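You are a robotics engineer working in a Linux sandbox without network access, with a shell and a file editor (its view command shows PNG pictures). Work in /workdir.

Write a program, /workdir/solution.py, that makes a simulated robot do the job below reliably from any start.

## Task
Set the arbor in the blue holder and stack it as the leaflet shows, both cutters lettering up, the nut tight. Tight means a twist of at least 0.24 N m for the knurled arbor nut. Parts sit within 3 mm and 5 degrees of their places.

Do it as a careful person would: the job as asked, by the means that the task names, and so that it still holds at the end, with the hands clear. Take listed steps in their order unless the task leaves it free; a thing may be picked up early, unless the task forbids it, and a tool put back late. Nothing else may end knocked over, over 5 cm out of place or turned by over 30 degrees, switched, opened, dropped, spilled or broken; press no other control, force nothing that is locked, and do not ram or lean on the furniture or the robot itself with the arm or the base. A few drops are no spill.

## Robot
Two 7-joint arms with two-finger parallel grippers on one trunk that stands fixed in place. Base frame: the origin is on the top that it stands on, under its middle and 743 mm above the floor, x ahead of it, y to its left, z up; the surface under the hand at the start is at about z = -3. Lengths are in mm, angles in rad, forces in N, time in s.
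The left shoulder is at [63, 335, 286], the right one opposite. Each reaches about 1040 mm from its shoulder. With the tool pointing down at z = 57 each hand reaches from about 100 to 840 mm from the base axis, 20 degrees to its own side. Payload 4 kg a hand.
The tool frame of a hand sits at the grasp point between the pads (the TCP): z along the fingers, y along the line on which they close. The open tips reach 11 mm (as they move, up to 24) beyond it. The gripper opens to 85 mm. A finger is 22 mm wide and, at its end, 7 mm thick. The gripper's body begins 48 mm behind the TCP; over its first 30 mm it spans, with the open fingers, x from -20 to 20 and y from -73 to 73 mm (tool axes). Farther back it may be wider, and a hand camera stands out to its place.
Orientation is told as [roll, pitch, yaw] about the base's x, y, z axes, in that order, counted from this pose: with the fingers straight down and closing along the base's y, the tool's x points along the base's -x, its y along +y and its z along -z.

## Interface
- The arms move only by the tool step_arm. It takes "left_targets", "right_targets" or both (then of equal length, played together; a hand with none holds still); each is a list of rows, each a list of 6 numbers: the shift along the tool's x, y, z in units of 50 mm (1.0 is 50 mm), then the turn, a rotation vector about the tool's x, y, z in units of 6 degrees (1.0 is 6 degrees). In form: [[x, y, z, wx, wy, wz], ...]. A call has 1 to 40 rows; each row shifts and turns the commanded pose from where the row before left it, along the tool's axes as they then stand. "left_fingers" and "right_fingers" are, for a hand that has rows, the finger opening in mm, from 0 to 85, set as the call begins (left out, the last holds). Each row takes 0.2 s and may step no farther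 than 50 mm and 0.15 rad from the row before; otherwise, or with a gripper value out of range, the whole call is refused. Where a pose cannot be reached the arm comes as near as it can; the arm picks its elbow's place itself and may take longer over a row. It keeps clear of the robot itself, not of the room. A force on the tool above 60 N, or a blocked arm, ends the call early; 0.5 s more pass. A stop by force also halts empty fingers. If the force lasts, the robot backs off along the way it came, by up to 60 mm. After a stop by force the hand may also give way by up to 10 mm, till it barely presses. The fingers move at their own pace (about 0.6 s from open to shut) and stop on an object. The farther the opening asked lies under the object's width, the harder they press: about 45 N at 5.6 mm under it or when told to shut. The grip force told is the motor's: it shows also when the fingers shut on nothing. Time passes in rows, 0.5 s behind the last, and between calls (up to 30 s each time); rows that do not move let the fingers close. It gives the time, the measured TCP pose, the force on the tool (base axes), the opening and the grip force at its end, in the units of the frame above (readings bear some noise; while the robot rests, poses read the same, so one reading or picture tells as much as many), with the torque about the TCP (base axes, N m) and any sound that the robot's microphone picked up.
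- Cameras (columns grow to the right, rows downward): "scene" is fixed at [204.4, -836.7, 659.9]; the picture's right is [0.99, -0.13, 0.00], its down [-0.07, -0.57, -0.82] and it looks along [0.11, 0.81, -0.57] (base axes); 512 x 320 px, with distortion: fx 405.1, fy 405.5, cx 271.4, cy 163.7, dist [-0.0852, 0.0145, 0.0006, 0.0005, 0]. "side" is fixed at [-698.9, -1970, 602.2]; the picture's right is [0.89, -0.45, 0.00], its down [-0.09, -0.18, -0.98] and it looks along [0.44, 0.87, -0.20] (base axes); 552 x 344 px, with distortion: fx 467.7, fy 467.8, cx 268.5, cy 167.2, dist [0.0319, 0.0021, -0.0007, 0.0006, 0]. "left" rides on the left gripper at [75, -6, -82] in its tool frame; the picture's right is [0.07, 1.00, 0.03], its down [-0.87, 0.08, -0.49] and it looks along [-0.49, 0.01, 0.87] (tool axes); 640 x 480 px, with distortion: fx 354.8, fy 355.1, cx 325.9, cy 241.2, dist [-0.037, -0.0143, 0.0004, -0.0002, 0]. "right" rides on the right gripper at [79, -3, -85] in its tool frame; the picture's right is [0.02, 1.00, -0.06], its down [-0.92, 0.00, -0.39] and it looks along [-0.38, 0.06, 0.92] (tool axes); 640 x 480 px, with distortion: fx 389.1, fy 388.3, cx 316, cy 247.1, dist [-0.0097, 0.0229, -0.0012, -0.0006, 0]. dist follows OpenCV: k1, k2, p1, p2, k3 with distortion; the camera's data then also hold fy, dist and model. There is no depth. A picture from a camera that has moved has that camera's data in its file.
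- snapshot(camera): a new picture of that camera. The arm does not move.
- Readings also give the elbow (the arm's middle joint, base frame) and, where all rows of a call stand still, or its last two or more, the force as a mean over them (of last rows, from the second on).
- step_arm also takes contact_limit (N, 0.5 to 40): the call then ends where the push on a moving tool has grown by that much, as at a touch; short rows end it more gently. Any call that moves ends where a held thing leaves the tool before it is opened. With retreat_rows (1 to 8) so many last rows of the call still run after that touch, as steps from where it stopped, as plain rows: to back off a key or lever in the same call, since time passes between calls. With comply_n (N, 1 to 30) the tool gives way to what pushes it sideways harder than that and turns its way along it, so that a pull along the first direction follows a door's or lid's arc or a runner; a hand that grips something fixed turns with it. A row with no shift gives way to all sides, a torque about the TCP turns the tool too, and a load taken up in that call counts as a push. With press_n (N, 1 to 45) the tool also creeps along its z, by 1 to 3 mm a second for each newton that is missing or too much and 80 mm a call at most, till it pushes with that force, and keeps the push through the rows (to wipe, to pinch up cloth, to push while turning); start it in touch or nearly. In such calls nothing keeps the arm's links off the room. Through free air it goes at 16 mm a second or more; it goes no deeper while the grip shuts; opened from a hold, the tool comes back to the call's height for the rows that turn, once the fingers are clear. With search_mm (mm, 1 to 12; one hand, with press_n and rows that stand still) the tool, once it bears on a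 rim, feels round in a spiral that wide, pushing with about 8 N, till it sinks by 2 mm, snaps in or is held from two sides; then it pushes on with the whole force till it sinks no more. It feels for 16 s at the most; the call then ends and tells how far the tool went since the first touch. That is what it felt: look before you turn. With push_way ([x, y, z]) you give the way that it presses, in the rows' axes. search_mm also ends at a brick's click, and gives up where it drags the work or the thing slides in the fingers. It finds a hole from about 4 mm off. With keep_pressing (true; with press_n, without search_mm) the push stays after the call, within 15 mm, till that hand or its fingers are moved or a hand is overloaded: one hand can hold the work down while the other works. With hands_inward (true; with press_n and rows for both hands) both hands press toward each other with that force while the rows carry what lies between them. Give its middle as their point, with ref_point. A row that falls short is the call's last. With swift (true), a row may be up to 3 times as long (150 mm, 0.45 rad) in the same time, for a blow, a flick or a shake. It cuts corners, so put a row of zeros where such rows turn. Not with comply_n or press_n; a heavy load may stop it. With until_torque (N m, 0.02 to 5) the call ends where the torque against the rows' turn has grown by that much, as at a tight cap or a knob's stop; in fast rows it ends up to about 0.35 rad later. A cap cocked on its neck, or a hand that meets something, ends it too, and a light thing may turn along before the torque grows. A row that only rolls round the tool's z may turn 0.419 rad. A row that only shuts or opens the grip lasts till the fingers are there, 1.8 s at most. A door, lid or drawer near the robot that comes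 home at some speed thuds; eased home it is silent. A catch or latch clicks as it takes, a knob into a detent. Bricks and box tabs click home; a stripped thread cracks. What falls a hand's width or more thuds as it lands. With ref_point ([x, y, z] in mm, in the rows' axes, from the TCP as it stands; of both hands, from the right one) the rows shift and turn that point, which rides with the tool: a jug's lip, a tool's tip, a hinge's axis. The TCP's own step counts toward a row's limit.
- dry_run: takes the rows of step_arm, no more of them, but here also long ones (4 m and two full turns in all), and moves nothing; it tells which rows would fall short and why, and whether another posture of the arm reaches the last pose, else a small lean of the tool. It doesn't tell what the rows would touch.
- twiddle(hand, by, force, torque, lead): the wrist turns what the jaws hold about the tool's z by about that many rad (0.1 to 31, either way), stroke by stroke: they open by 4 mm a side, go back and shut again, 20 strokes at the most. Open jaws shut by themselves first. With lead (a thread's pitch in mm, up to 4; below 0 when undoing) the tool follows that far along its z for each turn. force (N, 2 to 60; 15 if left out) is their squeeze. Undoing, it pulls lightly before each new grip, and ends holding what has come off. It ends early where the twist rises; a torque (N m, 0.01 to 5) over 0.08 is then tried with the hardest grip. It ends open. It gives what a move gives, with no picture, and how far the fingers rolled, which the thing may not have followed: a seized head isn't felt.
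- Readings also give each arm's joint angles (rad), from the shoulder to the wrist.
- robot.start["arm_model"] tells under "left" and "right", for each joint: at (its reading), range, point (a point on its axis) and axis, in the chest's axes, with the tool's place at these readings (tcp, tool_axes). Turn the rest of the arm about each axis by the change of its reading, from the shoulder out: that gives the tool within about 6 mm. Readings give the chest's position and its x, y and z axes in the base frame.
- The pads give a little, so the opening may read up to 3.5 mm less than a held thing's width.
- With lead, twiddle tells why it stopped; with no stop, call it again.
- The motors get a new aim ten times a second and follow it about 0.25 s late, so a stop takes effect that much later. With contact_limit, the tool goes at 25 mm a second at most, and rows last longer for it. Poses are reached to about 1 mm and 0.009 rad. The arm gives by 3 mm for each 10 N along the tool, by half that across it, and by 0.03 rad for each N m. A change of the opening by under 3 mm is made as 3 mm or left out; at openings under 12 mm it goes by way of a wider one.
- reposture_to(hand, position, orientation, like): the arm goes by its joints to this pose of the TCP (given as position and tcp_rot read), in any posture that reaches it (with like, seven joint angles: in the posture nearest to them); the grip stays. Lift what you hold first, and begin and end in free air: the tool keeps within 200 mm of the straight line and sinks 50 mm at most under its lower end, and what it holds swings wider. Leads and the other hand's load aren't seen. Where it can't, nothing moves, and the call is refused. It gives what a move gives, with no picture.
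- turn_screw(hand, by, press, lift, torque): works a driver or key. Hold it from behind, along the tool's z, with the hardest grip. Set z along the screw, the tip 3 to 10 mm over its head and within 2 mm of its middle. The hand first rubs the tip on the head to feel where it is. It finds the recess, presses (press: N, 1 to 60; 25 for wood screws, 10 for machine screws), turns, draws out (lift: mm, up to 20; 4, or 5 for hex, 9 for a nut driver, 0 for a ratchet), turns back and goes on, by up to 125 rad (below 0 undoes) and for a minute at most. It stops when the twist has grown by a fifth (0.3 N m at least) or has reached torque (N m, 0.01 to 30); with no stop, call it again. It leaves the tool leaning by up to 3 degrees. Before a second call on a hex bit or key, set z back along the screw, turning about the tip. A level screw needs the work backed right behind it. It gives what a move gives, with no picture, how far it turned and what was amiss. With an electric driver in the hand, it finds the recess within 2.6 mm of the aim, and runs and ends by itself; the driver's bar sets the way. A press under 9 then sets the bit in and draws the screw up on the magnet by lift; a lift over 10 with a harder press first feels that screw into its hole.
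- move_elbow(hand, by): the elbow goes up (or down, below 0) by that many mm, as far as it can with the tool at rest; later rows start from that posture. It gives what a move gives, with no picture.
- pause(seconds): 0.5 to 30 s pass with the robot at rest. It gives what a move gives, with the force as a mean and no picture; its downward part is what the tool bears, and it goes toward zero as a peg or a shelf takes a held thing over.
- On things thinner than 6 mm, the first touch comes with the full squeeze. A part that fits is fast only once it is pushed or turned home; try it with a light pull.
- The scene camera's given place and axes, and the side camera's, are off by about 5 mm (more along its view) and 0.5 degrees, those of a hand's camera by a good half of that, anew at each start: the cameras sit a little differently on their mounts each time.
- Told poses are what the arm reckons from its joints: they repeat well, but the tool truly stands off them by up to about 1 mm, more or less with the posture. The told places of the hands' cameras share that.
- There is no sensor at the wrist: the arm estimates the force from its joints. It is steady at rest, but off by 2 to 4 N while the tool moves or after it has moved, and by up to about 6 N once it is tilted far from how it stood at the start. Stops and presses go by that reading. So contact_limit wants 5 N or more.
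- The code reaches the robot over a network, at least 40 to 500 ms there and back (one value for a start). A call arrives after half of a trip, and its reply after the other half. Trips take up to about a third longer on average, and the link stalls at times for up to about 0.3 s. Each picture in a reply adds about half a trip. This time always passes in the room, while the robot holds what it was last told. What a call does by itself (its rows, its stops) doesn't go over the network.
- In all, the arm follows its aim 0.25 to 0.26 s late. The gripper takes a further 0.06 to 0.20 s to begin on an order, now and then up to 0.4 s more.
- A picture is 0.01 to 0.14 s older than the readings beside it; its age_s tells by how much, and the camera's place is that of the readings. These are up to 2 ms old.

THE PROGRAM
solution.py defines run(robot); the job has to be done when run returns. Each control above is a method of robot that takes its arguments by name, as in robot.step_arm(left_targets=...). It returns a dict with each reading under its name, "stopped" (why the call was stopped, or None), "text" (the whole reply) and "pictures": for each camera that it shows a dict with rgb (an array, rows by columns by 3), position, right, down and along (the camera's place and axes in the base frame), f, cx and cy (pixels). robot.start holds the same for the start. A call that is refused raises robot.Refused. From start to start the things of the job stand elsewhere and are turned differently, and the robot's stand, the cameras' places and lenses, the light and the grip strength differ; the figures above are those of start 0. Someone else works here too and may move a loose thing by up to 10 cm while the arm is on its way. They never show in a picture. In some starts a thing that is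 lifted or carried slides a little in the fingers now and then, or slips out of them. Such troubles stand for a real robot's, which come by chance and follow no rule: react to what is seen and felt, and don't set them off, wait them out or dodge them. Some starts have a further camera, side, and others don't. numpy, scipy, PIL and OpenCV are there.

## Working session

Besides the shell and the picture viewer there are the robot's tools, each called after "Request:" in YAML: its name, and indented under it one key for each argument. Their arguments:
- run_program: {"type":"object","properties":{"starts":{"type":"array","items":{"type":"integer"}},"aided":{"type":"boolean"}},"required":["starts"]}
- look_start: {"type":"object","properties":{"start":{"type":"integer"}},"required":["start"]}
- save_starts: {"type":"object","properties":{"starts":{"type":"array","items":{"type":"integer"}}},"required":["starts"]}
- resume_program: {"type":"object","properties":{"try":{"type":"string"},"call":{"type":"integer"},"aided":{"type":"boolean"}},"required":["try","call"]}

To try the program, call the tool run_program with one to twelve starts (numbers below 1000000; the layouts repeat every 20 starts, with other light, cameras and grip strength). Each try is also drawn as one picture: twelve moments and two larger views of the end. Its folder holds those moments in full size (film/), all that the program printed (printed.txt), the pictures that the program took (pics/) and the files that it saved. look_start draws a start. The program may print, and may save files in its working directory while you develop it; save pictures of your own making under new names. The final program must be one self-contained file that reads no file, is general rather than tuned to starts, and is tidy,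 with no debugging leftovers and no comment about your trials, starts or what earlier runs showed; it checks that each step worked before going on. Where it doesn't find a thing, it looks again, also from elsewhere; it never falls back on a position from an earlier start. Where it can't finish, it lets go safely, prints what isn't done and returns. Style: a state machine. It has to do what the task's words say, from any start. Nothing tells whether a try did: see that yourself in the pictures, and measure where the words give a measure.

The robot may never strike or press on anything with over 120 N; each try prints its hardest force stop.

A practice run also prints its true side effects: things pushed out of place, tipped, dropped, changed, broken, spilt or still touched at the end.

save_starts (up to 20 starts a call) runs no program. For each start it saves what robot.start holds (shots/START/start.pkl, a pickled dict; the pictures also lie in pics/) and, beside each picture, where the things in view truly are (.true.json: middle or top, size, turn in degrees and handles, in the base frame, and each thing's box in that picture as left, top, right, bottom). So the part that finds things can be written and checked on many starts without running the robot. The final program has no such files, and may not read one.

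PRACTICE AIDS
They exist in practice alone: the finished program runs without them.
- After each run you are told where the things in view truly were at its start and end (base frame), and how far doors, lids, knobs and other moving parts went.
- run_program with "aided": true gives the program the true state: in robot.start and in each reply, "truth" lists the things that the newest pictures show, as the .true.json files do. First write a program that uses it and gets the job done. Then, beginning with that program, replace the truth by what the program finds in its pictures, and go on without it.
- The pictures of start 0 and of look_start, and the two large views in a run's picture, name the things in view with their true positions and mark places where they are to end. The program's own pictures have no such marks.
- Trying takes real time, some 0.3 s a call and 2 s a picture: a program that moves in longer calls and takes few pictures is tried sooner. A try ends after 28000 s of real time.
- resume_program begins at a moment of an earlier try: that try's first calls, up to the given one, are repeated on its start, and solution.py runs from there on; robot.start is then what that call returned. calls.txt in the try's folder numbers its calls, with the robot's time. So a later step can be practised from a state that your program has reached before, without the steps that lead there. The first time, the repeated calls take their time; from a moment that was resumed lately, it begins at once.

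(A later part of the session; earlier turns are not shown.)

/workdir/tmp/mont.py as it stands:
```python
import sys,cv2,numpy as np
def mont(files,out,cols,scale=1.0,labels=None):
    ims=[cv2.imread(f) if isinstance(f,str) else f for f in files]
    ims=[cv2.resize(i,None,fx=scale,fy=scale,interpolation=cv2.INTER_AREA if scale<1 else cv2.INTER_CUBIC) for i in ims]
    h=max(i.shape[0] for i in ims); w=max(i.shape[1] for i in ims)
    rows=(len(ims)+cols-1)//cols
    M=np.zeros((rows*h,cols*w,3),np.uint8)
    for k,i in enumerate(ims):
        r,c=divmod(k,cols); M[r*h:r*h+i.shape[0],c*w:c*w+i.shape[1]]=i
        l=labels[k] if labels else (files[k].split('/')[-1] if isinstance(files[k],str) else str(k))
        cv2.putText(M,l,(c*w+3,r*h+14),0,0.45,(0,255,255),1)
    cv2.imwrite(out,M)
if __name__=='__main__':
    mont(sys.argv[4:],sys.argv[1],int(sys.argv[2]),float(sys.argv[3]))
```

View /workdir/tmp/m1.png

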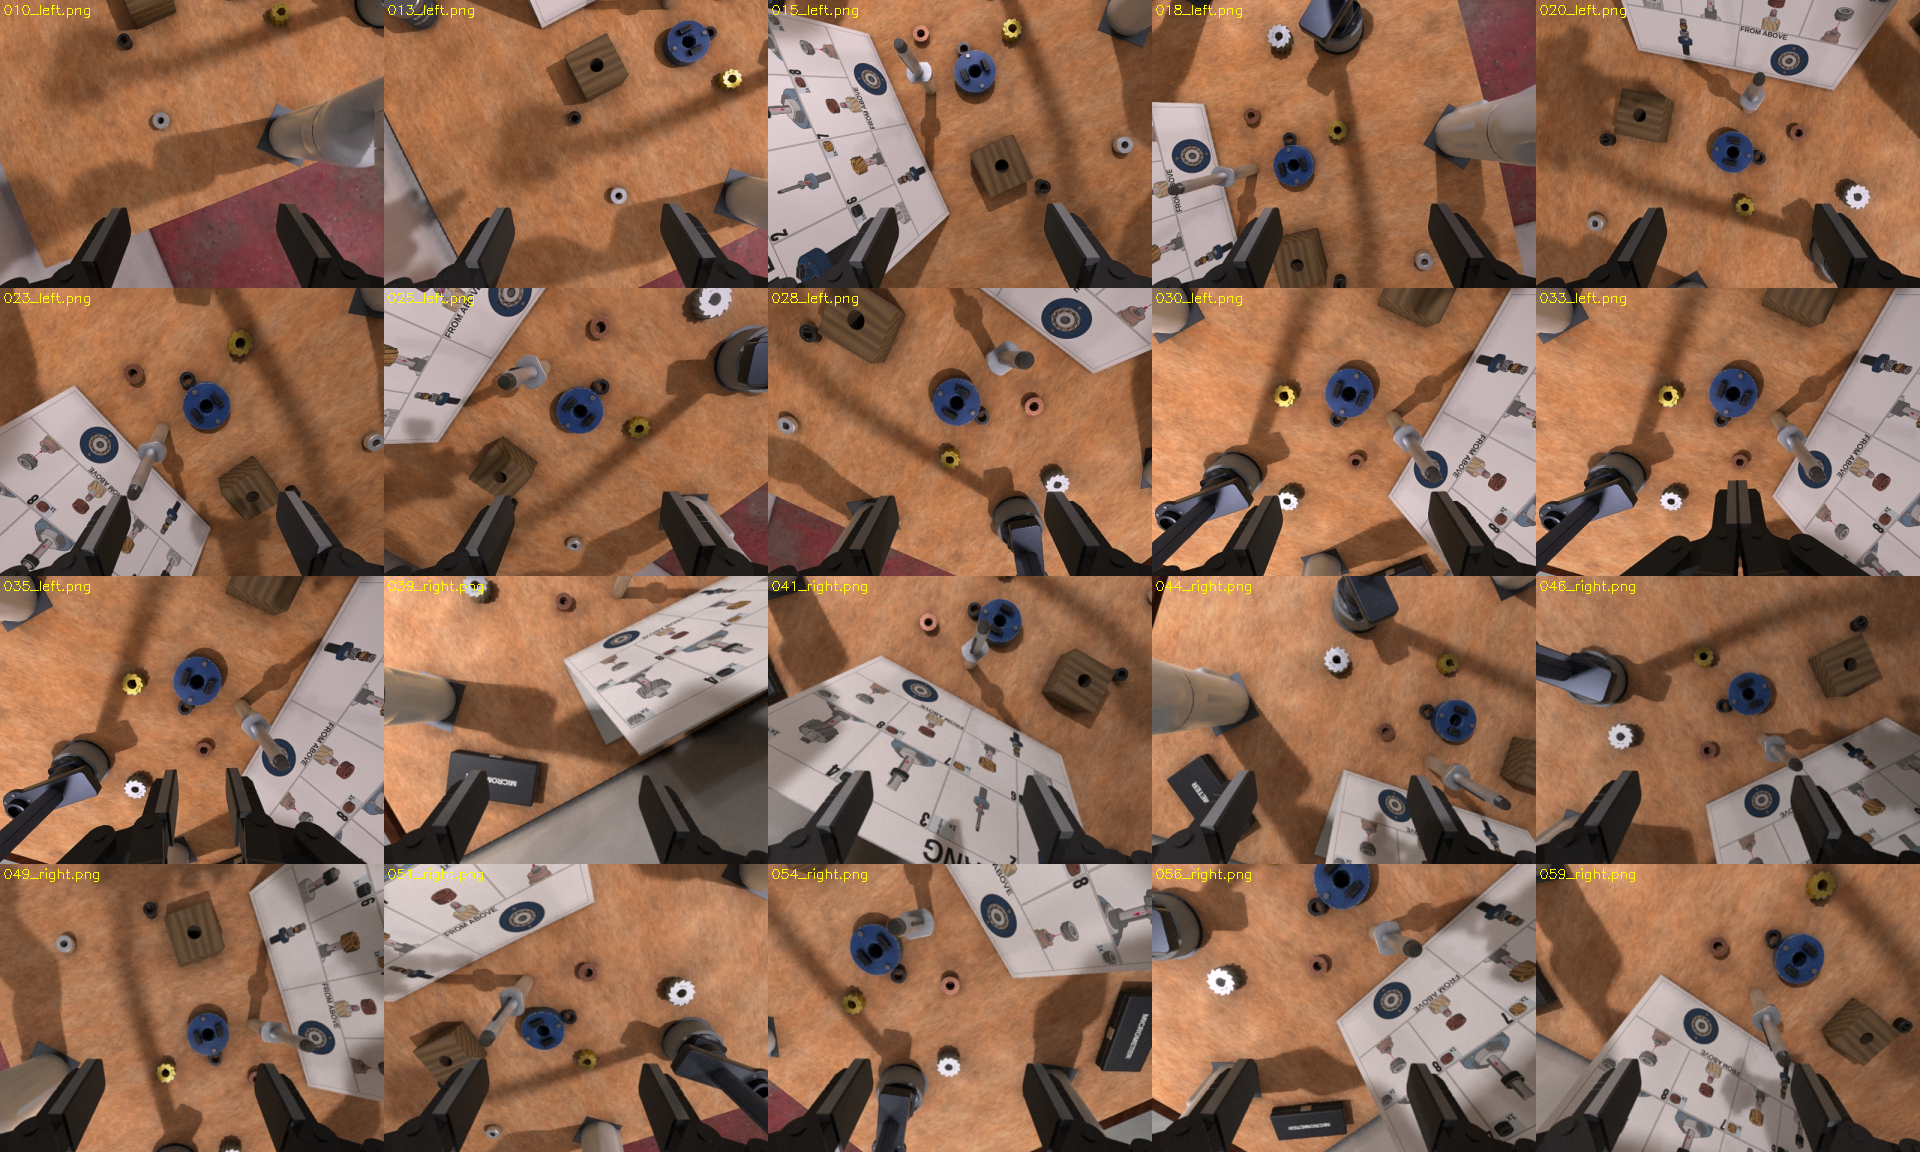

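Request:
run_program:
  starts: [20,2,3,4,5,6,7,9,10]
  aided: true

```text
start 20: the program ran to its end; ended at 108 s after 52 calls; force stops 0; side effects: none; picture: runs/007_start20/film.png
truly, at the start (base frame, mm): 
truly, at the end (base frame, mm): stub arbor middle [183.0, 106.0, 102.0], turned 37.0 degrees; short collar middle [171.0, -71.0, 3.0], turned -20.0 degrees; large slab cutter middle [163.0, 230.0, 9.0], turned 174.0 degrees; long collar middle [341.0, -241.0, 6.0], turned -7.0 degrees; small slab cutter middle [362.0, -318.0, 7.0], turned 179.0 degrees; running bush middle [332.0, -167.0, 4.0], turned 147.0 degrees; knurled arbor nut middle [259.0, -238.0, 5.0], turned 56.0 degrees
MOVE left [208.20016344 466.45503868 330.58799651] [234.  436.9 352.8] stopped in row 5 (left hand): the arm was blocked; the commanded pose is now the measured one

start 2: the program ran to its end; ended at 113 s after 52 calls; force stops 0; side effects: none; picture: runs/007_start2/film.png
truly, at the start (base frame, mm): stub arbor middle [223.0, 62.0, 96.0], turned -144.0 degrees; short collar middle [109.0, 58.0, -3.0], turned 144.0 degrees; large slab cutter middle [382.0, -51.0, 3.0], turned -12.0 degrees; long collar middle [218.0, 286.0, 0.0], turned -58.0 degrees; small slab cutter middle [401.0, 62.0, 1.0], turned 101.0 degrees; running bush middle [272.0, 176.0, -2.0], turned 94.0 degrees; knurled arbor nut middle [254.0, -83.0, -1.0], turned -18.0 degrees; leaflet middle [585.0, 146.0, 134.0], turned -92.0 degrees; arbor block middle [397.0, 281.0, 36.0], turned 124.0 degrees; micrometer case middle [636.0, -301.0, 6.0], turned -104.0 degrees
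truly, at the end (base frame, mm): stub arbor middle [223.0, 62.0, 96.0], turned -144.0 degrees; short collar middle [109.0, 58.0, -3.0], turned 144.0 degrees; large slab cutter middle [382.0, -51.0, 3.0], turned -12.0 degrees; long collar middle [218.0, 286.0, 0.0], turned -58.0 degrees; small slab cutter middle [401.0, 62.0, 1.0], turned 101.0 degrees; running bush middle [272.0, 176.0, -2.0], turned 94.0 degrees; knurled arbor nut middle [254.0, -83.0, -1.0], turned -18.0 degrees; arbor block middle [397.0, 281.0, 36.0], turned 124.0 degrees

start 3: the program ran to its end; ended at 101 s after 52 calls; force stops 0; side effects: none; picture: runs/007_start3/film.png
truly, at the start (base frame, mm): stub arbor middle [210.0, 242.0, 98.0], turned -169.0 degrees; short collar middle [327.0, -77.0, -1.0], turned -156.0 degrees; large slab cutter middle [266.0, -266.0, 6.0], turned -112.0 degrees; long collar middle [123.0, -172.0, 3.0], turned -152.0 degrees; small slab cutter middle [18.0, 148.0, 3.0], turned 136.0 degrees; running bush middle [364.0, -252.0, 0.0], turned 93.0 degrees; knurled arbor nut middle [192.0, -185.0, 2.0], turned 159.0 degrees; arbor block middle [307.0, 123.0, 20.0], turned -133.0 degrees; leaflet middle [513.0, -104.0, 128.0], turned -91.0 degrees; anti-seize paste tin middle [531.0, 384.0, 27.0], turned -49.0 degrees
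truly, at the end (base frame, mm): stub arbor middle [210.0, 242.0, 98.0], turned -169.0 degrees; short collar middle [327.0, -77.0, -1.0], turned -156.0 degrees; large slab cutter middle [266.0, -266.0, 6.0], turned -112.0 degrees; long collar middle [123.0, -172.0, 3.0], turned -152.0 degrees; small slab cutter middle [18.0, 148.0, 3.0], turned 136.0 degrees; running bush middle [364.0, -252.0, 0.0], turned 93.0 degrees; knurled arbor nut middle [192.0, -185.0, 2.0], turned 159.0 degrees
MOVE left [208.07341608 465.08159856 334.79845824] [213.  448.5 338.3] stopped in row 6 (left hand): the arm was blocked (forearm on something outside); the commanded pose is now the measured one

start 4: the program ran to its end; ended at 98 s after 52 calls; force stops 0; side effects: none; picture: runs/007_start4/film.png
truly, at the start (base frame, mm): stub arbor middle [457.0, 27.0, 104.0], turned -172.0 degrees; short collar middle [332.0, -86.0, 5.0], turned 49.0 degrees; large slab cutter middle [433.0, -136.0, 12.0], turned -6.0 degrees; long collar middle [97.0, -32.0, 9.0], turned -142.0 degrees; small slab cutter middle [192.0, -106.0, 9.0], turned -32.0 degrees; running bush middle [155.0, 111.0, 6.0], turned 1.0 degrees; knurled arbor nut middle [183.0, -234.0, 8.0], turned 106.0 degrees; micrometer case middle [471.0, -505.0, 14.0], turned -91.0 degrees; leaflet middle [582.0, -105.0, 134.0], turned -103.0 degrees; arbor block middle [426.0, 163.0, 44.0], turned 97.0 degrees
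truly, at the end (base frame, mm): stub arbor middle [457.0, 27.0, 104.0], turned -172.0 degrees; short collar middle [332.0, -86.0, 5.0], turned 49.0 degrees; large slab cutter middle [433.0, -136.0, 12.0], turned -6.0 degrees; long collar middle [97.0, -32.0, 9.0], turned -142.0 degrees; small slab cutter middle [192.0, -106.0, 9.0], turned -32.0 degrees; running bush middle [155.0, 111.0, 6.0], turned 1.0 degrees; knurled arbor nut middle [183.0, -234.0, 8.0], turned 106.0 degrees

start 5: the program ran to its end; ended at 95 s after 52 calls; force stops 0; side effects: none; picture: runs/007_start5/film.png
truly, at the start (base frame, mm): stub arbor middle [284.0, 186.0, 104.0], turned 35.0 degrees; short collar middle [305.0, -97.0, 5.0], turned 39.0 degrees; large slab cutter middle [411.0, -39.0, 12.0], turned 36.0 degrees; long collar middle [195.0, -44.0, 9.0], turned 87.0 degrees; small slab cutter middle [475.0, 101.0, 9.0], turned 111.0 degrees; running bush middle [548.0, 130.0, 6.0], turned -41.0 degrees; knurled arbor nut middle [202.0, 69.0, 8.0], turned -27.0 degrees; arbor block middle [384.0, 350.0, 26.0], turned -61.0 degrees; leaflet middle [692.0, 179.0, 126.0], turned -96.0 degrees; anti-seize paste tin middle [745.0, 552.0, 29.0], turned 53.0 degrees
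truly, at the end (base frame, mm): stub arbor middle [284.0, 186.0, 104.0], turned 35.0 degrees; short collar middle [305.0, -97.0, 5.0], turned 39.0 degrees; large slab cutter middle [411.0, -39.0, 12.0], turned 36.0 degrees; long collar middle [195.0, -44.0, 9.0], turned 87.0 degrees; small slab cutter middle [475.0, 101.0, 9.0], turned 111.0 degrees; running bush middle [548.0, 130.0, 6.0], turned -41.0 degrees; knurled arbor nut middle [202.0, 69.0, 8.0], turned -27.0 degrees; arbor block middle [384.0, 350.0, 26.0], turned -61.0 degrees

start 6: the program crashed; ended at 59 s after 34 calls; force stops 0; side effects: none; picture: runs/007_start6/film.png
truly, at the start (base frame, mm): stub arbor middle [356.0, -76.0, 97.0], turned -81.0 degrees; short collar middle [317.0, -29.0, -2.0], turned -46.0 degrees; large slab cutter middle [229.0, -92.0, 5.0], turned -53.0 degrees; long collar middle [306.0, 61.0, 2.0], turned 141.0 degrees; small slab cutter middle [143.0, 87.0, 2.0], turned -156.0 degrees; running bush middle [32.0, 114.0, -1.0], turned -121.0 degrees; knurled arbor nut middle [308.0, 205.0, 1.0], turned -51.0 degrees; leaflet middle [477.0, -159.0, 116.0], turned -133.0 degrees; arbor block middle [449.0, 148.0, 37.0], turned -165.0 degrees
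truly, at the end (base frame, mm): stub arbor middle [356.0, -76.0, 97.0], turned -81.0 degrees; short collar middle [317.0, -29.0, -2.0], turned -46.0 degrees; large slab cutter middle [229.0, -92.0, 5.0], turned -53.0 degrees; long collar middle [306.0, 61.0, 2.0], turned 141.0 degrees; small slab cutter middle [143.0, 87.0, 2.0], turned -156.0 degrees; running bush middle [32.0, 114.0, -1.0], turned -121.0 degrees; knurled arbor nut middle [308.0, 205.0, 1.0], turned -51.0 degrees; leaflet middle [477.0, -159.0, 116.0], turned -133.0 degrees; micrometer case middle [142.0, -483.0, 37.0], turned -156.0 degrees
MOVE right [ 340.15885662 -308.92195174  332.07604404] [ 336.8 -306.1  338.9] stopped in row 7 (right hand): the arm was blocked (forearm on something outside); the commanded pose is now the measured one
MOVE right [476.22644549 -78.96511185 332.07604404] [ 348.2 -279.3  342.6] stopped in row 3 (right hand): the arm was blocked; the commanded pose is now the measured one
Traceback (most recent call last):
  File "solution.py", line 118, in run
    b.go(h, p, phi, 0.35, still=2); b.shot(h, 'survey'); b.tell(h, 'survey')
    ~~~~^^^^^^^^^^^^^^^^^^^^^^^^^^
  File "solution.py", line 75, in go
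    s.last = s.r.step_arm(**a, **kw)
             ~~~~~~~~~~~~^^^^^^^^^^^
Refused: row 1 steps farther than a row can; nothing moved

start 7: the program ran to its end; ended at 87 s after 52 calls; force stops 0; side effects: none; picture: runs/007_start7/film.png
truly, at the start (base frame, mm): stub arbor middle [218.0, 12.0, 96.0], turned 55.0 degrees; short collar middle [417.0, -29.0, -3.0], turned 179.0 degrees; large slab cutter middle [457.0, -115.0, 3.0], turned 67.0 degrees; long collar middle [217.0, 145.0, 0.0], turned -100.0 degrees; small slab cutter middle [307.0, -109.0, 1.0], turned -153.0 degrees; running bush middle [331.0, -182.0, -2.0], turned 28.0 degrees; knurled arbor nut middle [178.0, -186.0, -1.0], turned -143.0 degrees; leaflet middle [652.0, -20.0, 117.0], turned -96.0 degrees; arbor block middle [363.0, 148.0, 18.0], turned -89.0 degrees; anti-seize paste tin middle [693.0, 398.0, 22.0], turned -145.0 degrees
truly, at the end (base frame, mm): stub arbor middle [218.0, 12.0, 96.0], turned 55.0 degrees; short collar middle [417.0, -29.0, -3.0], turned 179.0 degrees; large slab cutter middle [457.0, -115.0, 3.0], turned 67.0 degrees; long collar middle [217.0, 145.0, 0.0], turned -100.0 degrees; small slab cutter middle [307.0, -109.0, 1.0], turned -153.0 degrees; running bush middle [331.0, -182.0, -2.0], turned 28.0 degrees; knurled arbor nut middle [178.0, -186.0, -1.0], turned -143.0 degrees

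start 9: the program ran to its end; ended at 97 s after 52 calls; force stops 0; side effects: none; picture: runs/007_start9/film.png
truly, at the start (base frame, mm): stub arbor middle [110.0, 34.0, 97.0], turned -153.0 degrees; short collar middle [358.0, -66.0, -2.0], turned 45.0 degrees; large slab cutter middle [217.0, -251.0, 4.0], turned -149.0 degrees; long collar middle [338.0, 98.0, 1.0], turned 156.0 degrees; small slab cutter middle [210.0, 18.0, 2.0], turned 13.0 degrees; running bush middle [361.0, 289.0, -1.0], turned -121.0 degrees; knurled arbor nut middle [187.0, -116.0, 0.0], turned -160.0 degrees; arbor block middle [420.0, 163.0, 37.0], turned 52.0 degrees; micrometer case middle [529.0, -535.0, 31.0], turned -77.0 degrees; leaflet middle [591.0, -127.0, 120.0], turned -102.0 degrees
truly, at the end (base frame, mm): stub arbor middle [110.0, 34.0, 97.0], turned -153.0 degrees; short collar middle [358.0, -66.0, -2.0], turned 45.0 degrees; large slab cutter middle [217.0, -251.0, 4.0], turned -149.0 degrees; long collar middle [338.0, 98.0, 1.0], turned 156.0 degrees; small slab cutter middle [210.0, 18.0, 2.0], turned 13.0 degrees; running bush middle [361.0, 289.0, -1.0], turned -121.0 degrees; knurled arbor nut middle [187.0, -116.0, 0.0], turned -160.0 degrees

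start 10: the program ran to its end; ended at 96 s after 52 calls; force stops 0; side effects: none; picture: runs/007_start10/film.png
truly, at the start (base frame, mm): stub arbor middle [78.0, 124.0, 100.0], turned -65.0 degrees; short collar middle [341.0, 158.0, 1.0], turned -83.0 degrees; large slab cutter middle [426.0, -24.0, 7.0], turned -34.0 degrees; long collar middle [215.0, 25.0, 4.0], turned -133.0 degrees; small slab cutter middle [386.0, 79.0, 5.0], turned -54.0 degrees; running bush middle [123.0, -15.0, 2.0], turned 35.0 degrees; knurled arbor nut middle [250.0, 148.0, 3.0], turned 90.0 degrees; leaflet middle [569.0, 157.0, 121.0], turned -84.0 degrees; arbor block middle [307.0, 253.0, 40.0], turned -138.0 degrees; anti-seize paste tin middle [510.0, 561.0, 23.0], turned -51.0 degrees
truly, at the end (base frame, mm): stub arbor middle [78.0, 124.0, 100.0], turned -65.0 degrees; short collar middle [341.0, 158.0, 1.0], turned -83.0 degrees; large slab cutter middle [426.0, -24.0, 7.0], turned -34.0 degrees; long collar middle [215.0, 25.0, 4.0], turned -133.0 degrees; small slab cutter middle [386.0, 79.0, 5.0], turned -54.0 degrees; running bush middle [123.0, -15.0, 2.0], turned 35.0 degrees; knurled arbor nut middle [250.0, 148.0, 3.0], turned 90.0 degrees; arbor block middle [307.0, 253.0, 40.0], turned -138.0 degrees
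```

Request:
run_program:
  starts: [11,12,13,14,15,16,17,18,19]
  aided: true

```text
start 11: the program ran to its end; ended at 84 s after 52 calls; force stops 0; side effects: none; picture: runs/008_start11/film.png
truly, at the start (base frame, mm): stub arbor middle [113.0, 107.0, 103.0], turned -65.0 degrees; short collar middle [183.0, 282.0, 4.0], turned -46.0 degrees; large slab cutter middle [429.0, -220.0, 10.0], turned -102.0 degrees; long collar middle [329.0, 112.0, 7.0], turned 124.0 degrees; small slab cutter middle [282.0, 154.0, 8.0], turned 67.0 degrees; running bush middle [409.0, 178.0, 5.0], turned 85.0 degrees; knurled arbor nut middle [365.0, -113.0, 6.0], turned -62.0 degrees; leaflet middle [646.0, 118.0, 140.0], turned -80.0 degrees; arbor block middle [412.0, 272.0, 25.0], turned -68.0 degrees; micrometer case middle [677.0, -322.0, 12.0], turned -96.0 degrees
truly, at the end (base frame, mm): stub arbor middle [113.0, 107.0, 103.0], turned -65.0 degrees; short collar middle [183.0, 282.0, 4.0], turned -46.0 degrees; large slab cutter middle [429.0, -220.0, 10.0], turned -102.0 degrees; long collar middle [329.0, 112.0, 7.0], turned 124.0 degrees; small slab cutter middle [282.0, 154.0, 8.0], turned 67.0 degrees; running bush middle [409.0, 178.0, 5.0], turned 85.0 degrees; knurled arbor nut middle [365.0, -113.0, 6.0], turned -62.0 degrees; arbor block middle [412.0, 272.0, 25.0], turned -68.0 degrees

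start 12: the program ran to its end; ended at 101 s after 52 calls; force stops 0; side effects: none; picture: runs/008_start12/film.png
truly, at the start (base frame, mm): stub arbor middle [361.0, 9.0, 101.0], turned -19.0 degrees; short collar middle [242.0, -128.0, 2.0], turned 124.0 degrees; large slab cutter middle [413.0, 75.0, 9.0], turned 87.0 degrees; long collar middle [263.0, 99.0, 6.0], turned 10.0 degrees; small slab cutter middle [173.0, -45.0, 6.0], turned -171.0 degrees; running bush middle [403.0, -74.0, 3.0], turned -77.0 degrees; knurled arbor nut middle [446.0, 153.0, 5.0], turned -88.0 degrees; arbor block middle [414.0, 307.0, 23.0], turned -140.0 degrees; leaflet middle [611.0, -17.0, 139.0], turned -103.0 degrees; anti-seize paste tin middle [716.0, 399.0, 29.0], turned -78.0 degrees
truly, at the end (base frame, mm): stub arbor middle [361.0, 9.0, 101.0], turned -19.0 degrees; short collar middle [242.0, -128.0, 2.0], turned 124.0 degrees; large slab cutter middle [413.0, 75.0, 9.0], turned 87.0 degrees; long collar middle [263.0, 99.0, 6.0], turned 10.0 degrees; small slab cutter middle [173.0, -45.0, 6.0], turned -171.0 degrees; running bush middle [403.0, -74.0, 3.0], turned -77.0 degrees; knurled arbor nut middle [446.0, 153.0, 5.0], turned -88.0 degrees; arbor block middle [414.0, 307.0, 23.0], turned -140.0 degrees

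start 13: the program ran to its end; ended at 93 s after 52 calls; force stops 0; side effects: none; picture: runs/008_start13/film.png
truly, at the start (base frame, mm): stub arbor middle [199.0, 513.0, 100.0], turned -163.0 degrees; short collar middle [346.0, 19.0, 1.0], turned -97.0 degrees; large slab cutter middle [304.0, 114.0, 7.0], turned -80.0 degrees; long collar middle [177.0, 135.0, 4.0], turned 46.0 degrees; small slab cutter middle [403.0, 91.0, 5.0], turned -112.0 degrees; running bush middle [167.0, 218.0, 2.0], turned -111.0 degrees; knurled arbor nut middle [301.0, 9.0, 3.0], turned 82.0 degrees; anti-seize paste tin middle [451.0, 675.0, 25.0], turned -53.0 degrees; arbor block middle [236.0, 422.0, 22.0], turned -54.0 degrees; leaflet middle [538.0, 275.0, 137.0], turned -81.0 degrees
truly, at the end (base frame, mm): stub arbor middle [199.0, 513.0, 100.0], turned -163.0 degrees; short collar middle [346.0, 19.0, 1.0], turned -97.0 degrees; large slab cutter middle [304.0, 114.0, 7.0], turned -80.0 degrees; long collar middle [177.0, 135.0, 4.0], turned 46.0 degrees; small slab cutter middle [403.0, 91.0, 5.0], turned -112.0 degrees; running bush middle [167.0, 218.0, 2.0], turned -111.0 degrees; knurled arbor nut middle [301.0, 9.0, 3.0], turned 82.0 degrees; arbor block middle [236.0, 422.0, 22.0], turned -54.0 degrees; leaflet middle [538.0, 275.0, 137.0], turned -81.0 degrees

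start 14: the program ran to its end; ended at 114 s after 52 calls; force stops 0; side effects: none; picture: runs/008_start14/film.png
truly, at the start (base frame, mm): stub arbor middle [443.0, 25.0, 98.0], turned -99.0 degrees; short collar middle [303.0, 69.0, -1.0], turned -41.0 degrees; large slab cutter middle [364.0, 80.0, 6.0], turned -124.0 degrees; long collar middle [511.0, 334.0, 3.0], turned -153.0 degrees; small slab cutter middle [239.0, -175.0, 3.0], turned 69.0 degrees; running bush middle [352.0, -124.0, 0.0], turned 138.0 degrees; knurled arbor nut middle [319.0, -16.0, 2.0], turned -8.0 degrees; leaflet middle [649.0, 161.0, 135.0], turned -99.0 degrees; arbor block middle [423.0, 341.0, 38.0], turned -102.0 degrees; micrometer case middle [588.0, -373.0, 8.0], turned -153.0 degrees
truly, at the end (base frame, mm): stub arbor middle [443.0, 25.0, 98.0], turned -99.0 degrees; short collar middle [303.0, 69.0, -1.0], turned -41.0 degrees; large slab cutter middle [364.0, 80.0, 6.0], turned -124.0 degrees; long collar middle [511.0, 334.0, 3.0], turned -153.0 degrees; small slab cutter middle [239.0, -175.0, 3.0], turned 69.0 degrees; running bush middle [352.0, -124.0, 0.0], turned 138.0 degrees; knurled arbor nut middle [319.0, -16.0, 2.0], turned -8.0 degrees; arbor block middle [423.0, 341.0, 38.0], turned -102.0 degrees

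start 15: the program ran to its end; ended at 89 s after 52 calls; force stops 0; side effects: none; picture: runs/008_start15/film.png
truly, at the start (base frame, mm): stub arbor middle [174.0, -12.0, 104.0], turned -176.0 degrees; short collar middle [471.0, 88.0, 5.0], turned 54.0 degrees; large slab cutter middle [355.0, -179.0, 11.0], turned 91.0 degrees; long collar middle [475.0, 168.0, 8.0], turned 39.0 degrees; small slab cutter middle [307.0, 173.0, 9.0], turned 160.0 degrees; running bush middle [466.0, -105.0, 6.0], turned 42.0 degrees; knurled arbor nut middle [278.0, 102.0, 7.0], turned -74.0 degrees; leaflet middle [644.0, 99.0, 133.0], turned -91.0 degrees; arbor block middle [372.0, 281.0, 26.0], turned -134.0 degrees; anti-seize paste tin middle [696.0, 519.0, 32.0], turned -126.0 degrees
truly, at the end (base frame, mm): stub arbor middle [174.0, -12.0, 104.0], turned -176.0 degrees; short collar middle [471.0, 88.0, 5.0], turned 54.0 degrees; large slab cutter middle [355.0, -179.0, 11.0], turned 91.0 degrees; long collar middle [475.0, 168.0, 8.0], turned 39.0 degrees; small slab cutter middle [307.0, 173.0, 9.0], turned 160.0 degrees; running bush middle [466.0, -105.0, 6.0], turned 42.0 degrees; knurled arbor nut middle [278.0, 102.0, 7.0], turned -74.0 degrees; arbor block middle [372.0, 281.0, 26.0], turned -134.0 degrees

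start 16: the program ran to its end; ended at 107 s after 52 calls; force stops 0; side effects: none; picture: runs/008_start16/film.png
truly, at the start (base frame, mm): stub arbor middle [411.0, -20.0, 97.0], turned -48.0 degrees; short collar middle [159.0, -164.0, -2.0], turned -85.0 degrees; large slab cutter middle [369.0, 292.0, 4.0], turned 166.0 degrees; long collar middle [219.0, 27.0, 1.0], turned -25.0 degrees; small slab cutter middle [319.0, -166.0, 2.0], turned 147.0 degrees; running bush middle [351.0, 96.0, -1.0], turned 69.0 degrees; knurled arbor nut middle [217.0, -110.0, 0.0], turned -108.0 degrees; arbor block middle [470.0, 172.0, 19.0], turned -165.0 degrees; leaflet middle [567.0, -117.0, 120.0], turned -128.0 degrees
truly, at the end (base frame, mm): stub arbor middle [411.0, -20.0, 97.0], turned -48.0 degrees; short collar middle [159.0, -164.0, -2.0], turned -85.0 degrees; large slab cutter middle [369.0, 292.0, 4.0], turned 166.0 degrees; long collar middle [219.0, 27.0, 1.0], turned -25.0 degrees; small slab cutter middle [319.0, -166.0, 2.0], turned 147.0 degrees; running bush middle [351.0, 96.0, -1.0], turned 69.0 degrees; knurled arbor nut middle [217.0, -110.0, 0.0], turned -108.0 degrees

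start 17: the program ran to its end; ended at 92 s after 52 calls; force stops 0; side effects: none; picture: runs/008_start17/film.png
truly, at the start (base frame, mm): stub arbor middle [180.0, 244.0, 99.0], turned -80.0 degrees; short collar middle [170.0, 151.0, 0.0], turned 105.0 degrees; large slab cutter middle [109.0, 231.0, 7.0], turned 123.0 degrees; long collar middle [284.0, 246.0, 4.0], turned 21.0 degrees; small slab cutter middle [203.0, -206.0, 4.0], turned 12.0 degrees; running bush middle [248.0, 183.0, 1.0], turned 174.0 degrees; knurled arbor nut middle [285.0, 26.0, 3.0], turned -97.0 degrees; arbor block middle [416.0, 361.0, 21.0], turned -47.0 degrees; anti-seize paste tin middle [660.0, 547.0, 24.0], turned -72.0 degrees; leaflet middle [590.0, 263.0, 126.0], turned -103.0 degrees
truly, at the end (base frame, mm): stub arbor middle [180.0, 244.0, 99.0], turned -80.0 degrees; short collar middle [170.0, 151.0, 0.0], turned 105.0 degrees; large slab cutter middle [109.0, 231.0, 7.0], turned 123.0 degrees; long collar middle [284.0, 246.0, 4.0], turned 21.0 degrees; small slab cutter middle [203.0, -206.0, 4.0], turned 12.0 degrees; running bush middle [248.0, 183.0, 1.0], turned 174.0 degrees; knurled arbor nut middle [285.0, 26.0, 3.0], turned -97.0 degrees; arbor block middle [416.0, 361.0, 21.0], turned -47.0 degrees

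start 18: the program ran to its end; ended at 98 s after 52 calls; force stops 0; side effects: none; picture: runs/008_start18/film.png
truly, at the start (base frame, mm): stub arbor middle [264.0, 90.0, 97.0], turned 110.0 degrees; short collar middle [135.0, 15.0, -2.0], turned 21.0 degrees; large slab cutter middle [261.0, -250.0, 5.0], turned 142.0 degrees; long collar middle [184.0, -58.0, 2.0], turned -173.0 degrees; small slab cutter middle [308.0, -113.0, 2.0], turned 43.0 degrees; running bush middle [67.0, 221.0, -1.0], turned -14.0 degrees; knurled arbor nut middle [140.0, -223.0, 1.0], turned -13.0 degrees; leaflet middle [517.0, -62.0, 123.0], turned -106.0 degrees; micrometer case middle [441.0, -465.0, 31.0], turned -161.0 degrees
truly, at the end (base frame, mm): stub arbor middle [264.0, 90.0, 97.0], turned 110.0 degrees; short collar middle [135.0, 15.0, -2.0], turned 21.0 degrees; large slab cutter middle [261.0, -250.0, 5.0], turned 142.0 degrees; long collar middle [184.0, -58.0, 2.0], turned -173.0 degrees; small slab cutter middle [308.0, -113.0, 2.0], turned 43.0 degrees; running bush middle [67.0, 221.0, -1.0], turned -14.0 degrees; knurled arbor nut middle [140.0, -223.0, 1.0], turned -13.0 degrees; arbor block middle [246.0, 210.0, 19.0], turned -103.0 degrees; micrometer case middle [441.0, -465.0, 31.0], turned -161.0 degrees
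MOVE left [542.3 -37.4 400. ] [541.5 -36.8 388.9] None

start 19: the program ran to its end; ended at 92 s after 52 calls; force stops 0; side effects: none; picture: runs/008_start19/film.png
truly, at the start (base frame, mm): stub arbor middle [276.0, 265.0, 103.0], turned -111.0 degrees; short collar middle [298.0, -159.0, 4.0], turned 136.0 degrees; large slab cutter middle [407.0, -42.0, 11.0], turned 68.0 degrees; long collar middle [404.0, 345.0, 8.0], turned -62.0 degrees; small slab cutter middle [200.0, -53.0, 8.0], turned 94.0 degrees; running bush middle [371.0, -169.0, 5.0], turned -161.0 degrees; knurled arbor nut middle [257.0, 29.0, 7.0], turned -44.0 degrees; arbor block middle [395.0, 223.0, 43.0], turned -72.0 degrees; leaflet middle [645.0, 111.0, 142.0], turned -93.0 degrees
truly, at the end (base frame, mm): stub arbor middle [276.0, 265.0, 103.0], turned -111.0 degrees; short collar middle [298.0, -159.0, 4.0], turned 136.0 degrees; large slab cutter middle [407.0, -42.0, 11.0], turned 68.0 degrees; long collar middle [404.0, 345.0, 8.0], turned -62.0 degrees; small slab cutter middle [200.0, -53.0, 8.0], turned 94.0 degrees; running bush middle [371.0, -169.0, 5.0], turned -161.0 degrees; knurled arbor nut middle [257.0, 29.0, 7.0], turned -44.0 degrees; arbor block middle [395.0, 223.0, 43.0], turned -72.0 degrees
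```

```bash
cd /workdir; mkdir -p data; for d in runs/00[678]_start*; do n=${d##*start}; [ -f $d/shots.pkl ] && cp $d/shots.pkl data/s$n.pkl; done; ls data
cat > dev/vis.py <<'E'
import numpy as np, cv2, math, pickle, sys
from scipy.spatial.transform import Rotation as Rot
from scipy.optimize import least_squares
from scipy.spatial import cKDTree
sys.path.insert(0,'/workdir/tmp')
from mont import mont
class View:
    def __init__(s,d):
        s.d=d; s.rgb=cv2.imdecode(d['png'],1); s.hand=d['hand']; s.p=d['p']; s.R=d['R']; s.tag=d['tag']
        s.C0=np.array([d['right'],d['down'],d['along']]).T; s.o0=np.array(d['position'])
        s.C0=Rot.from_matrix(s.C0).as_matrix()
        s.K=np.array([[d['f'],0,d['cx']],[0,d['fy'],d['cy']],[0,0,1]]); s.dist=np.array(d['dist'],float)
        s.fix(np.zeros(6))
    def fix(s,e):
        s.o=s.o0+s.R@e[:3]; s.C=s.C0@Rot.from_rotvec(e[3:]).as_matrix()
    def proj(s,P):
        q=(np.asarray(P,float)-s.o)@s.C; z=np.maximum(q[...,2],1); x=q[...,0]/z;y=q[...,1]/z;r2=np.minimum(x*x+y*y,2)
        k1,k2,p1,p2,k3=s.dist; k=1+r2*(k1+r2*(k2+r2*k3))
        return np.stack([s.K[0,0]*(x*k+2*p1*x*y+p2*(r2+2*x*x))+s.K[0,2], s.K[1,1]*(y*k+p1*(r2+2*y*y)+2*p2*x*y)+s.K[1,2]],-1)
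    def norm(s,uv):
        n=cv2.undistortPoints(np.asarray(uv,float).reshape(-1,1,2),s.K,s.dist).reshape(-1,2); return np.c_[n,np.ones(len(n))]
    def onplane(s,uv,z):
        r=s.norm(uv)@s.C.T; return s.o+r*((z-s.o[2])/r[:,2])[:,None]
    def top(s,c,z,half,res,img=None,interp=cv2.INTER_CUBIC):
        a=np.arange(-half,half+1e-6,res); X,Y=np.meshgrid(c[0]+a,c[1]+a,indexing='ij')
        uv=s.proj(np.stack([X,Y,0*X+z],-1)).astype('f4'); return cv2.remap(s.rgb if img is None else img,uv,None,interp)
def load(f): return [View(d) for d in pickle.load(open(f,'rb'))]
def truth(V):
    T={}
    for v in V:
        for t in v.d['truth'] or []: T[t['name']]=t
    return T
def calib(V,verbose=False):
    sift=cv2.SIFT_create(1500,contrastThreshold=0.008)
    F=[]
    for v in V:
        kp,de=sift.detectAndCompute(cv2.cvtColor(v.rgb,cv2.COLOR_RGB2GRAY),None)
        uv=np.array([k.pt for k in kp])-0.25; F.append((v.norm(uv),de,v.onplane(uv,-5)))
    M=[];bf=cv2.BFMatcher()
    for i in range(len(V)):
        for j in range(i):
            for a,b in bf.knnMatch(F[i][1],F[j][1],k=2):
                if a.distance<0.75*b.distance and np.linalg.norm(F[i][2][a.queryIdx]-F[j][2][a.trainIdx])<25:
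                    M.append((i,j,*F[i][0][a.queryIdx],*F[j][0][a.trainIdx]))
    M=np.array(M);I=M[:,0].astype(int);J=M[:,1].astype(int);n=len(V)
    def res(x,s):
        for v in V: v.fix(x[:6]*[1,1,1,.002,.002,.002])
        d=x[7:].reshape(n,6)
        O=np.array([v.o for v in V])+d[:,:3]*0.3;C=Rot.from_rotvec(d[:,3:]*0.0007).as_matrix()@np.array([v.C for v in V])
        def pt(I,N):
            r=np.einsum('nij,nj->ni',C[I],N); return (O[I]+r*((x[6]-O[I,2])/r[:,2])[:,None])[:,:2]
        e=pt(I,M[:,2:5])-pt(J,M[:,5:8]); m=np.linalg.norm(e,axis=1,keepdims=True); res.m=m
        return np.r_[(e/np.sqrt(1+(m/s)**2)).ravel(),x[:6]/3,x[7:]]
    x=np.zeros(7+6*n);x[6]=-5
    for s in(8,2,0.8): r=least_squares(res,x,args=(s,),max_nfev=15); x=r.x
    res(x,1); cov=np.linalg.inv(r.jac.T@r.jac)
    if verbose: print(len(M),(res.m<1).sum(),np.median(res.m).round(2),x[:7].round(2),'sd',np.sqrt(np.diag(cov))[:7].round(1),'pose',np.abs(x[7:].reshape(n,6)).max(0).round(1))
    return x[:6]*[1,1,1,.002,.002,.002],x[6]
E
cat > tmp/c.py <<'E'
import sys; sys.path.insert(0,'dev')
from vis import *
np.set_printoptions(linewidth=200,suppress=True)
import time
out={}
for s in [1,2,3,4,5,7,8,9,10,11,12,13,14,15,16,17,18,19,20]:
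    V=load(f'data/s{s}.pkl');T=truth(V);t=time.time()
    print(s,'table',T['stub arbor']['foot_top_z'][0])
    for h in('left','right'):
        out[s,h]=calib([v for v in V if v.hand==h and v.tag in('survey','spin')],True)
print(time.time()-t)
pickle.dump(out,open('data/cal.pkl','wb'))
E
python3 tmp/c.py
```

```text
s1.pkl
s10.pkl
s11.pkl
s12.pkl
s13.pkl
s14.pkl
s15.pkl
s16.pkl
s17.pkl
s18.pkl
s19.pkl
s2.pkl
s20.pkl
s3.pkl
s4.pkl
s5.pkl
s7.pkl
s8.pkl
s9.pkl
1 table -3.0
6066 4795 0.4 [-0.92  0.52 -1.56  1.76  1.38  2.29 -2.86] sd [0.2 0.1 0.9 0.2 0.2 0.4 0.7] pose [0.9 0.6 0.9 0.7 0.7 0.5]
5771 4752 0.38 [ 0.44 -1.71  1.4  -0.44 -0.58 -0.94 -2.53] sd [0.2 0.1 0.8 0.2 0.2 0.4 0.8] pose [0.3 0.6 0.9 1.  0.6 0.7]
2 table -9.0
4802 3602 0.49 [-2.88 -0.13  3.1  -1.96  2.79  0.62 -9.09] sd [0.2 0.1 0.8 0.2 0.2 0.4 0.7] pose [0.7 0.6 0.5 1.  0.7 0.5]
3707 2687 0.56 [ 0.51  1.17 -4.78 -0.41 -1.21  0.82 -9.18] sd [0.2 0.2 0.8 0.2 0.2 0.5 0.8] pose [0.3 0.4 0.7 0.9 0.7 0.5]
3 table -7.0
6519 5101 0.44 [-4.29  1.31  1.83  0.23 -0.67 -3.08 -7.24] sd [0.2 0.1 0.8 0.2 0.2 0.4 0.7] pose [1.4 0.8 1.5 2.  2.8 1.1]
5227 4026 0.39 [ 2.33  0.07 -8.39 -0.   -1.76 -4.32 -6.81] sd [0.2 0.2 0.8 0.2 0.2 0.4 0.8] pose [0.7 0.6 0.7 0.7 0.9 0.6]
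4 table -1.0
6387 4916 0.52 [ 2.97 -0.4  -2.33  0.01 -2.78  1.83 -1.24] sd [0.2 0.1 0.8 0.2 0.2 0.4 0.7] pose [0.6 0.6 0.9 1.4 1.3 0.5]
6941 5527 0.43 [-0.8  -0.06 -1.81  0.28 -0.16 -1.3  -0.22] sd [0.2 0.1 0.8 0.2 0.2 0.5 0.8] pose [0.6 0.5 1.1 0.5 1.1 0.7]
5 table -1.0
5007 3593 0.58 [-0.52 -0.91  0.69 -0.6  -0.68  1.79 -1.14] sd [0.2 0.1 0.8 0.2 0.2 0.4 0.7] pose [0.8 0.9 1.  1.5 1.5 1.5]
7158 5769 0.51 [-0.42  0.16 -1.21 -1.58  0.6  -2.53 -0.55] sd [0.2 0.1 0.8 0.2 0.2 0.4 0.8] pose [0.6 0.5 0.6 1.1 0.3 0.3]
7 table -9.0
5829 4607 0.49 [-0.8   1.19  4.62 -0.61  1.19  2.84 -8.26] sd [0.2 0.1 0.8 0.2 0.2 0.4 0.7] pose [0.7 0.9 1.5 1.3 0.8 1. ]
4064 2764 0.64 [-0.15  0.12  2.45 -0.06  2.02 -0.54 -8.68] sd [0.2 0.2 0.8 0.2 0.2 0.5 0.8] pose [0.2 0.4 0.7 0.4 0.6 0.7]
8 table -1.0
6463 4891 0.45 [-0.94  1.49 -4.   -1.83 -2.01 -0.07 -0.52] sd [0.2 0.1 0.8 0.2 0.2 0.4 0.7] pose [0.7 0.7 1.3 1.2 1.2 0.8]
2537 1187 1.1 [-0.91  1.17  0.15  1.44  0.66 -0.99 -1.31] sd [0.2 0.2 0.9 0.2 0.2 0.5 0.9] pose [0.3 0.3 0.6 0.7 0.3 0.4]
9 table -8.0
8450 6915 0.41 [-1.36  1.75 -4.41 -1.   -2.02  3.25 -8.21] sd [0.2 0.1 0.8 0.2 0.2 0.4 0.7] pose [0.7 0.5 0.6 0.7 0.6 0.5]
5349 4228 0.44 [ 2.83  1.41 -5.1  -3.13 -2.14 -1.33 -8.35] sd [0.2 0.2 0.8 0.2 0.2 0.4 0.8] pose [0.6 0.4 0.4 0.6 0.7 0.6]
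10 table -5.0
3887 2320 0.76 [ 0.18  1.7  -0.46 -1.65 -0.63  0.08 -5.01] sd [0.2 0.2 0.9 0.2 0.2 0.4 0.8] pose [0.2 0.7 0.7 0.8 0.5 0.6]
3315 2368 0.64 [-0.32 -1.12 -2.18 -0.94  2.29 -2.46 -5.22] sd [0.2 0.2 0.8 0.2 0.2 0.5 0.9] pose [0.5 0.3 0.7 0.8 0.5 0.5]
11 table -2.0
4766 2959 0.75 [-2.84  0.79 -2.82  0.55 -2.32 -0.92 -2.83] sd [0.2 0.2 0.9 0.2 0.2 0.4 0.8] pose [0.5 0.9 0.5 0.8 0.8 0.7]
7398 6391 0.38 [-3.24 -2.14  2.03 -0.17  0.65  0.8  -1.56] sd [0.2 0.1 0.7 0.2 0.2 0.4 0.8] pose [0.3 0.5 0.7 0.6 0.6 0.3]
12 table -4.0
3214 2080 0.72 [-3.52  1.69 -2.31 -0.33  3.3   0.06 -5.31] sd [0.3 0.2 0.9 0.2 0.2 0.4 0.8] pose [0.8 0.9 1.2 1.7 1.3 0.8]
3893 3135 0.51 [-3.85  2.91 -0.36 -1.31  0.13 -0.13 -3.36] sd [0.2 0.2 0.8 0.2 0.2 0.5 0.8] pose [0.4 0.2 0.5 0.4 0.5 0.5]
13 table -5.0
3926 3093 0.41 [ 0.52  0.84 -0.39  0.28  1.04  0.74 -4.93] sd [0.2 0.2 0.8 0.2 0.2 0.4 0.8] pose [0.3 0.4 0.8 0.7 0.4 0.4]
4178 3175 0.56 [-2.08 -2.77  2.47  2.17  1.86 -0.76 -5.79] sd [0.2 0.2 0.8 0.2 0.2 0.5 0.8] pose [0.8 1.  0.5 1.1 0.6 0.5]
14 table -7.0
3091 1822 0.82 [-3.77  1.3   0.87 -1.09 -1.67 -0.91 -6.67] sd [0.2 0.2 0.9 0.2 0.2 0.4 0.8] pose [0.2 0.2 0.6 0.5 0.5 0.5]
7812 6893 0.32 [-1.78  2.63 -3.74  1.42  0.09 -2.18 -6.74] sd [0.2 0.1 0.7 0.1 0.2 0.4 0.7] pose [0.7 0.6 1.  1.3 0.7 0.4]
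15 table -1.0
4968 3638 0.55 [ 4.28  0.17 -4.47  1.19  0.5  -0.28 -1.8 ] sd [0.2 0.1 0.8 0.2 0.2 0.4 0.7] pose [0.7 0.4 1.  0.6 0.7 0.8]
5660 4727 0.43 [-1.26 -1.76  1.18  0.04  0.83  1.46 -1.22] sd [0.2 0.1 0.8 0.2 0.2 0.4 0.8] pose [0.4 0.4 1.4 0.5 0.6 1. ]
16 table -8.0
5839 4395 0.48 [-1.05  2.75  2.68 -1.05  0.53 -0.35 -7.17] sd [0.2 0.1 0.8 0.2 0.2 0.4 0.7] pose [0.8 0.6 1.1 0.9 1.5 0.8]
5551 4254 0.44 [-1.62 -2.24 -5.55 -2.46 -1.32 -1.88 -7.64] sd [0.2 0.1 0.8 0.2 0.2 0.4 0.8] pose [0.7 0.6 1.2 1.1 1.7 0.6]
17 table -6.0
2463 1777 0.56 [-0.27  5.01 -2.39 -1.21  0.92 -0.43 -6.59] sd [0.2 0.2 0.9 0.2 0.3 0.5 0.8] pose [0.3 0.3 0.7 0.5 0.4 0.9]
8085 7198 0.36 [-1.41 -0.38  1.01  1.07 -0.45 -0.77 -5.26] sd [0.2 0.1 0.7 0.1 0.2 0.4 0.7] pose [0.6 0.5 1.4 1.  1.1 0.8]
18 table -8.0
6904 5393 0.39 [-3.27 -1.57  3.04  0.1  -1.88  1.35 -8.04] sd [0.2 0.1 0.8 0.1 0.2 0.4 0.7] pose [0.7 0.7 0.5 0.7 0.6 0.3]
3060 1700 0.86 [-2.07 -0.93  0.47 -0.4   3.68  1.74 -7.39] sd [0.2 0.2 0.8 0.2 0.3 0.5 0.9] pose [0.5 0.5 0.7 1.3 0.3 0.5]
19 table -2.0
3498 2251 0.7 [-3.97  3.45  0.47 -1.84 -0.14 -0.57 -1.07] sd [0.2 0.2 0.9 0.2 0.2 0.4 0.8] pose [0.6 0.4 0.8 0.7 0.7 0.5]
3125 1837 0.81 [-3.   -2.11  1.47  0.16  2.43  0.48 -0.73] sd [0.2 0.2 0.8 0.2 0.2 0.5 0.8] pose [0.4 0.4 0.5 0.4 0.6 0.5]
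20 table -3.0
8388 7210 0.31 [-2.39 -0.18 -3.43  0.43 -1.38 -0.6  -2.21] sd [0.2 0.1 0.8 0.2 0.2 0.4 0.7] pose [1.  0.6 1.1 1.2 1.  0.9]
6872 5818 0.35 [ 3.45 -0.63 -0.27 -1.86  1.68  1.16 -2.74] sd [0.2 0.1 0.8 0.2 0.2 0.4 0.8] pose [0.6 0.3 1.3 1.5 0.8 0.7]
6.453104734420776
```

```bash
cd /workdir; cat >> dev/vis.py <<'E'
import json
def frompic(path,ref,e):
    d=json.load(open(path+'.json')); d['png']=cv2.imencode('.png',cv2.imread(path+'.png')[...,::-1].copy())[1]
    C=Rot.from_matrix(np.array([d['right'],d['down'],d['along']]).T).as_matrix()
    R=C@ref.C0.T@ref.R; d.update(hand=ref.hand,R=R,p=np.array(d['position'])-R@ref.R.T@(ref.o0-ref.p),tag='')
    v=View(d); v.fix(e); return v
def grid(im,half,res,step=5):
    im=im[...,::-1].copy(); o=im.copy()
    for a in np.arange(-(half//step)*step,half+1e-6,step):
        k=int(round((a+half)/res)); c=(0,0,255) if a==0 else (0,255,0)
        cv2.line(o,(k,0),(k,9999),c,1);cv2.line(o,(0,k),(9999,k),c,1)
    return cv2.addWeighted(im,.75,o,.25,0)
def plane(v,c,e1,e2,half,res):
    a=np.arange(-half,half+1e-6,res); A,B=np.meshgrid(a,a,indexing='ij')
    return cv2.remap(v.rgb,v.proj(np.array(c)+A[...,None]*e1+B[...,None]*e2).astype('f4'),None,cv2.INTER_CUBIC)
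E
cat > tmp/g.py <<'E'
import sys; sys.path.insert(0,'dev')
from vis import *
cal=pickle.load(open('data/cal.pkl','rb'));V=load('data/s1.pkl')
for v in V:v.fix(cal[1,v.hand][0])
ref={v.hand:v for v in V}
P=lambda n:frompic('runs/004_start1/pics/'+n,ref[n[4:]],cal[1,n[4:]][0])
z0=-2.8
def tri(obs):
    A=np.zeros((3,3));b=np.zeros(3)
    for v,uv in obs:
        r=v.C@v.norm(uv)[0];r/=np.linalg.norm(r);M=np.eye(3)-np.outer(r,r);A+=M;b+=M@v.o
    return np.linalg.solve(A,b)
print('bolt1',tri([(P('030_left'),(456,173)),(P('036_left'),(277.5,118)),(P('041_left'),(180,67))]))
print('bolt2',tri([(P('030_left'),(621,203)),(P('036_left'),(352,130.5)),(P('041_left'),(264,12))]))
print('top',tri([(P('034_left'),(319,413)),(P('036_left'),(318,232)),(P('038_left'),(316,348))]))
o=[]
for n in('041_left','038_left'):
    v=P(n);c=np.array([382,52,0.]);d=v.o-c;d[2]=0;d/=np.linalg.norm(d);e=np.cross([0,0,1],d)
    for zc in(100,180): o.append(grid(plane(v,c+[0,0,zc+z0],np.array([0,0,-1.]),e,40,1/6),40,1/6))
for n in('030_left','014_left','038_left'): o.append(grid(P(n).top([289,42],z0+25,50,1/4.8),50,1/4.8))
o.append(grid(P('036_left').top([382,52],z0+100,30,1/8),30,1/8))
for tag in('spin','half','shut'):
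    v=[v for v in V if v.tag==tag and v.hand=='right'][0]; print(v.d['gap'])
    o.append(grid(plane(v,v.p+11*v.R[:,0],-v.R[:,2],v.R[:,1],60,1/4),60,1/4))
o.append(grid(P('036_left').top([382,52],z0+210,15,1/16),15,1/16,1))
mont(o,'tmp/m1.png',4)
E
python3 tmp/g.py
```

```text
bolt1 [283.12262933   8.73825284  25.40916365]
bolt2 [290.96534513  75.34845784  21.63235285]
top [381.67636826  52.73170615 204.14139557]
85.3
29.9
0.0
```

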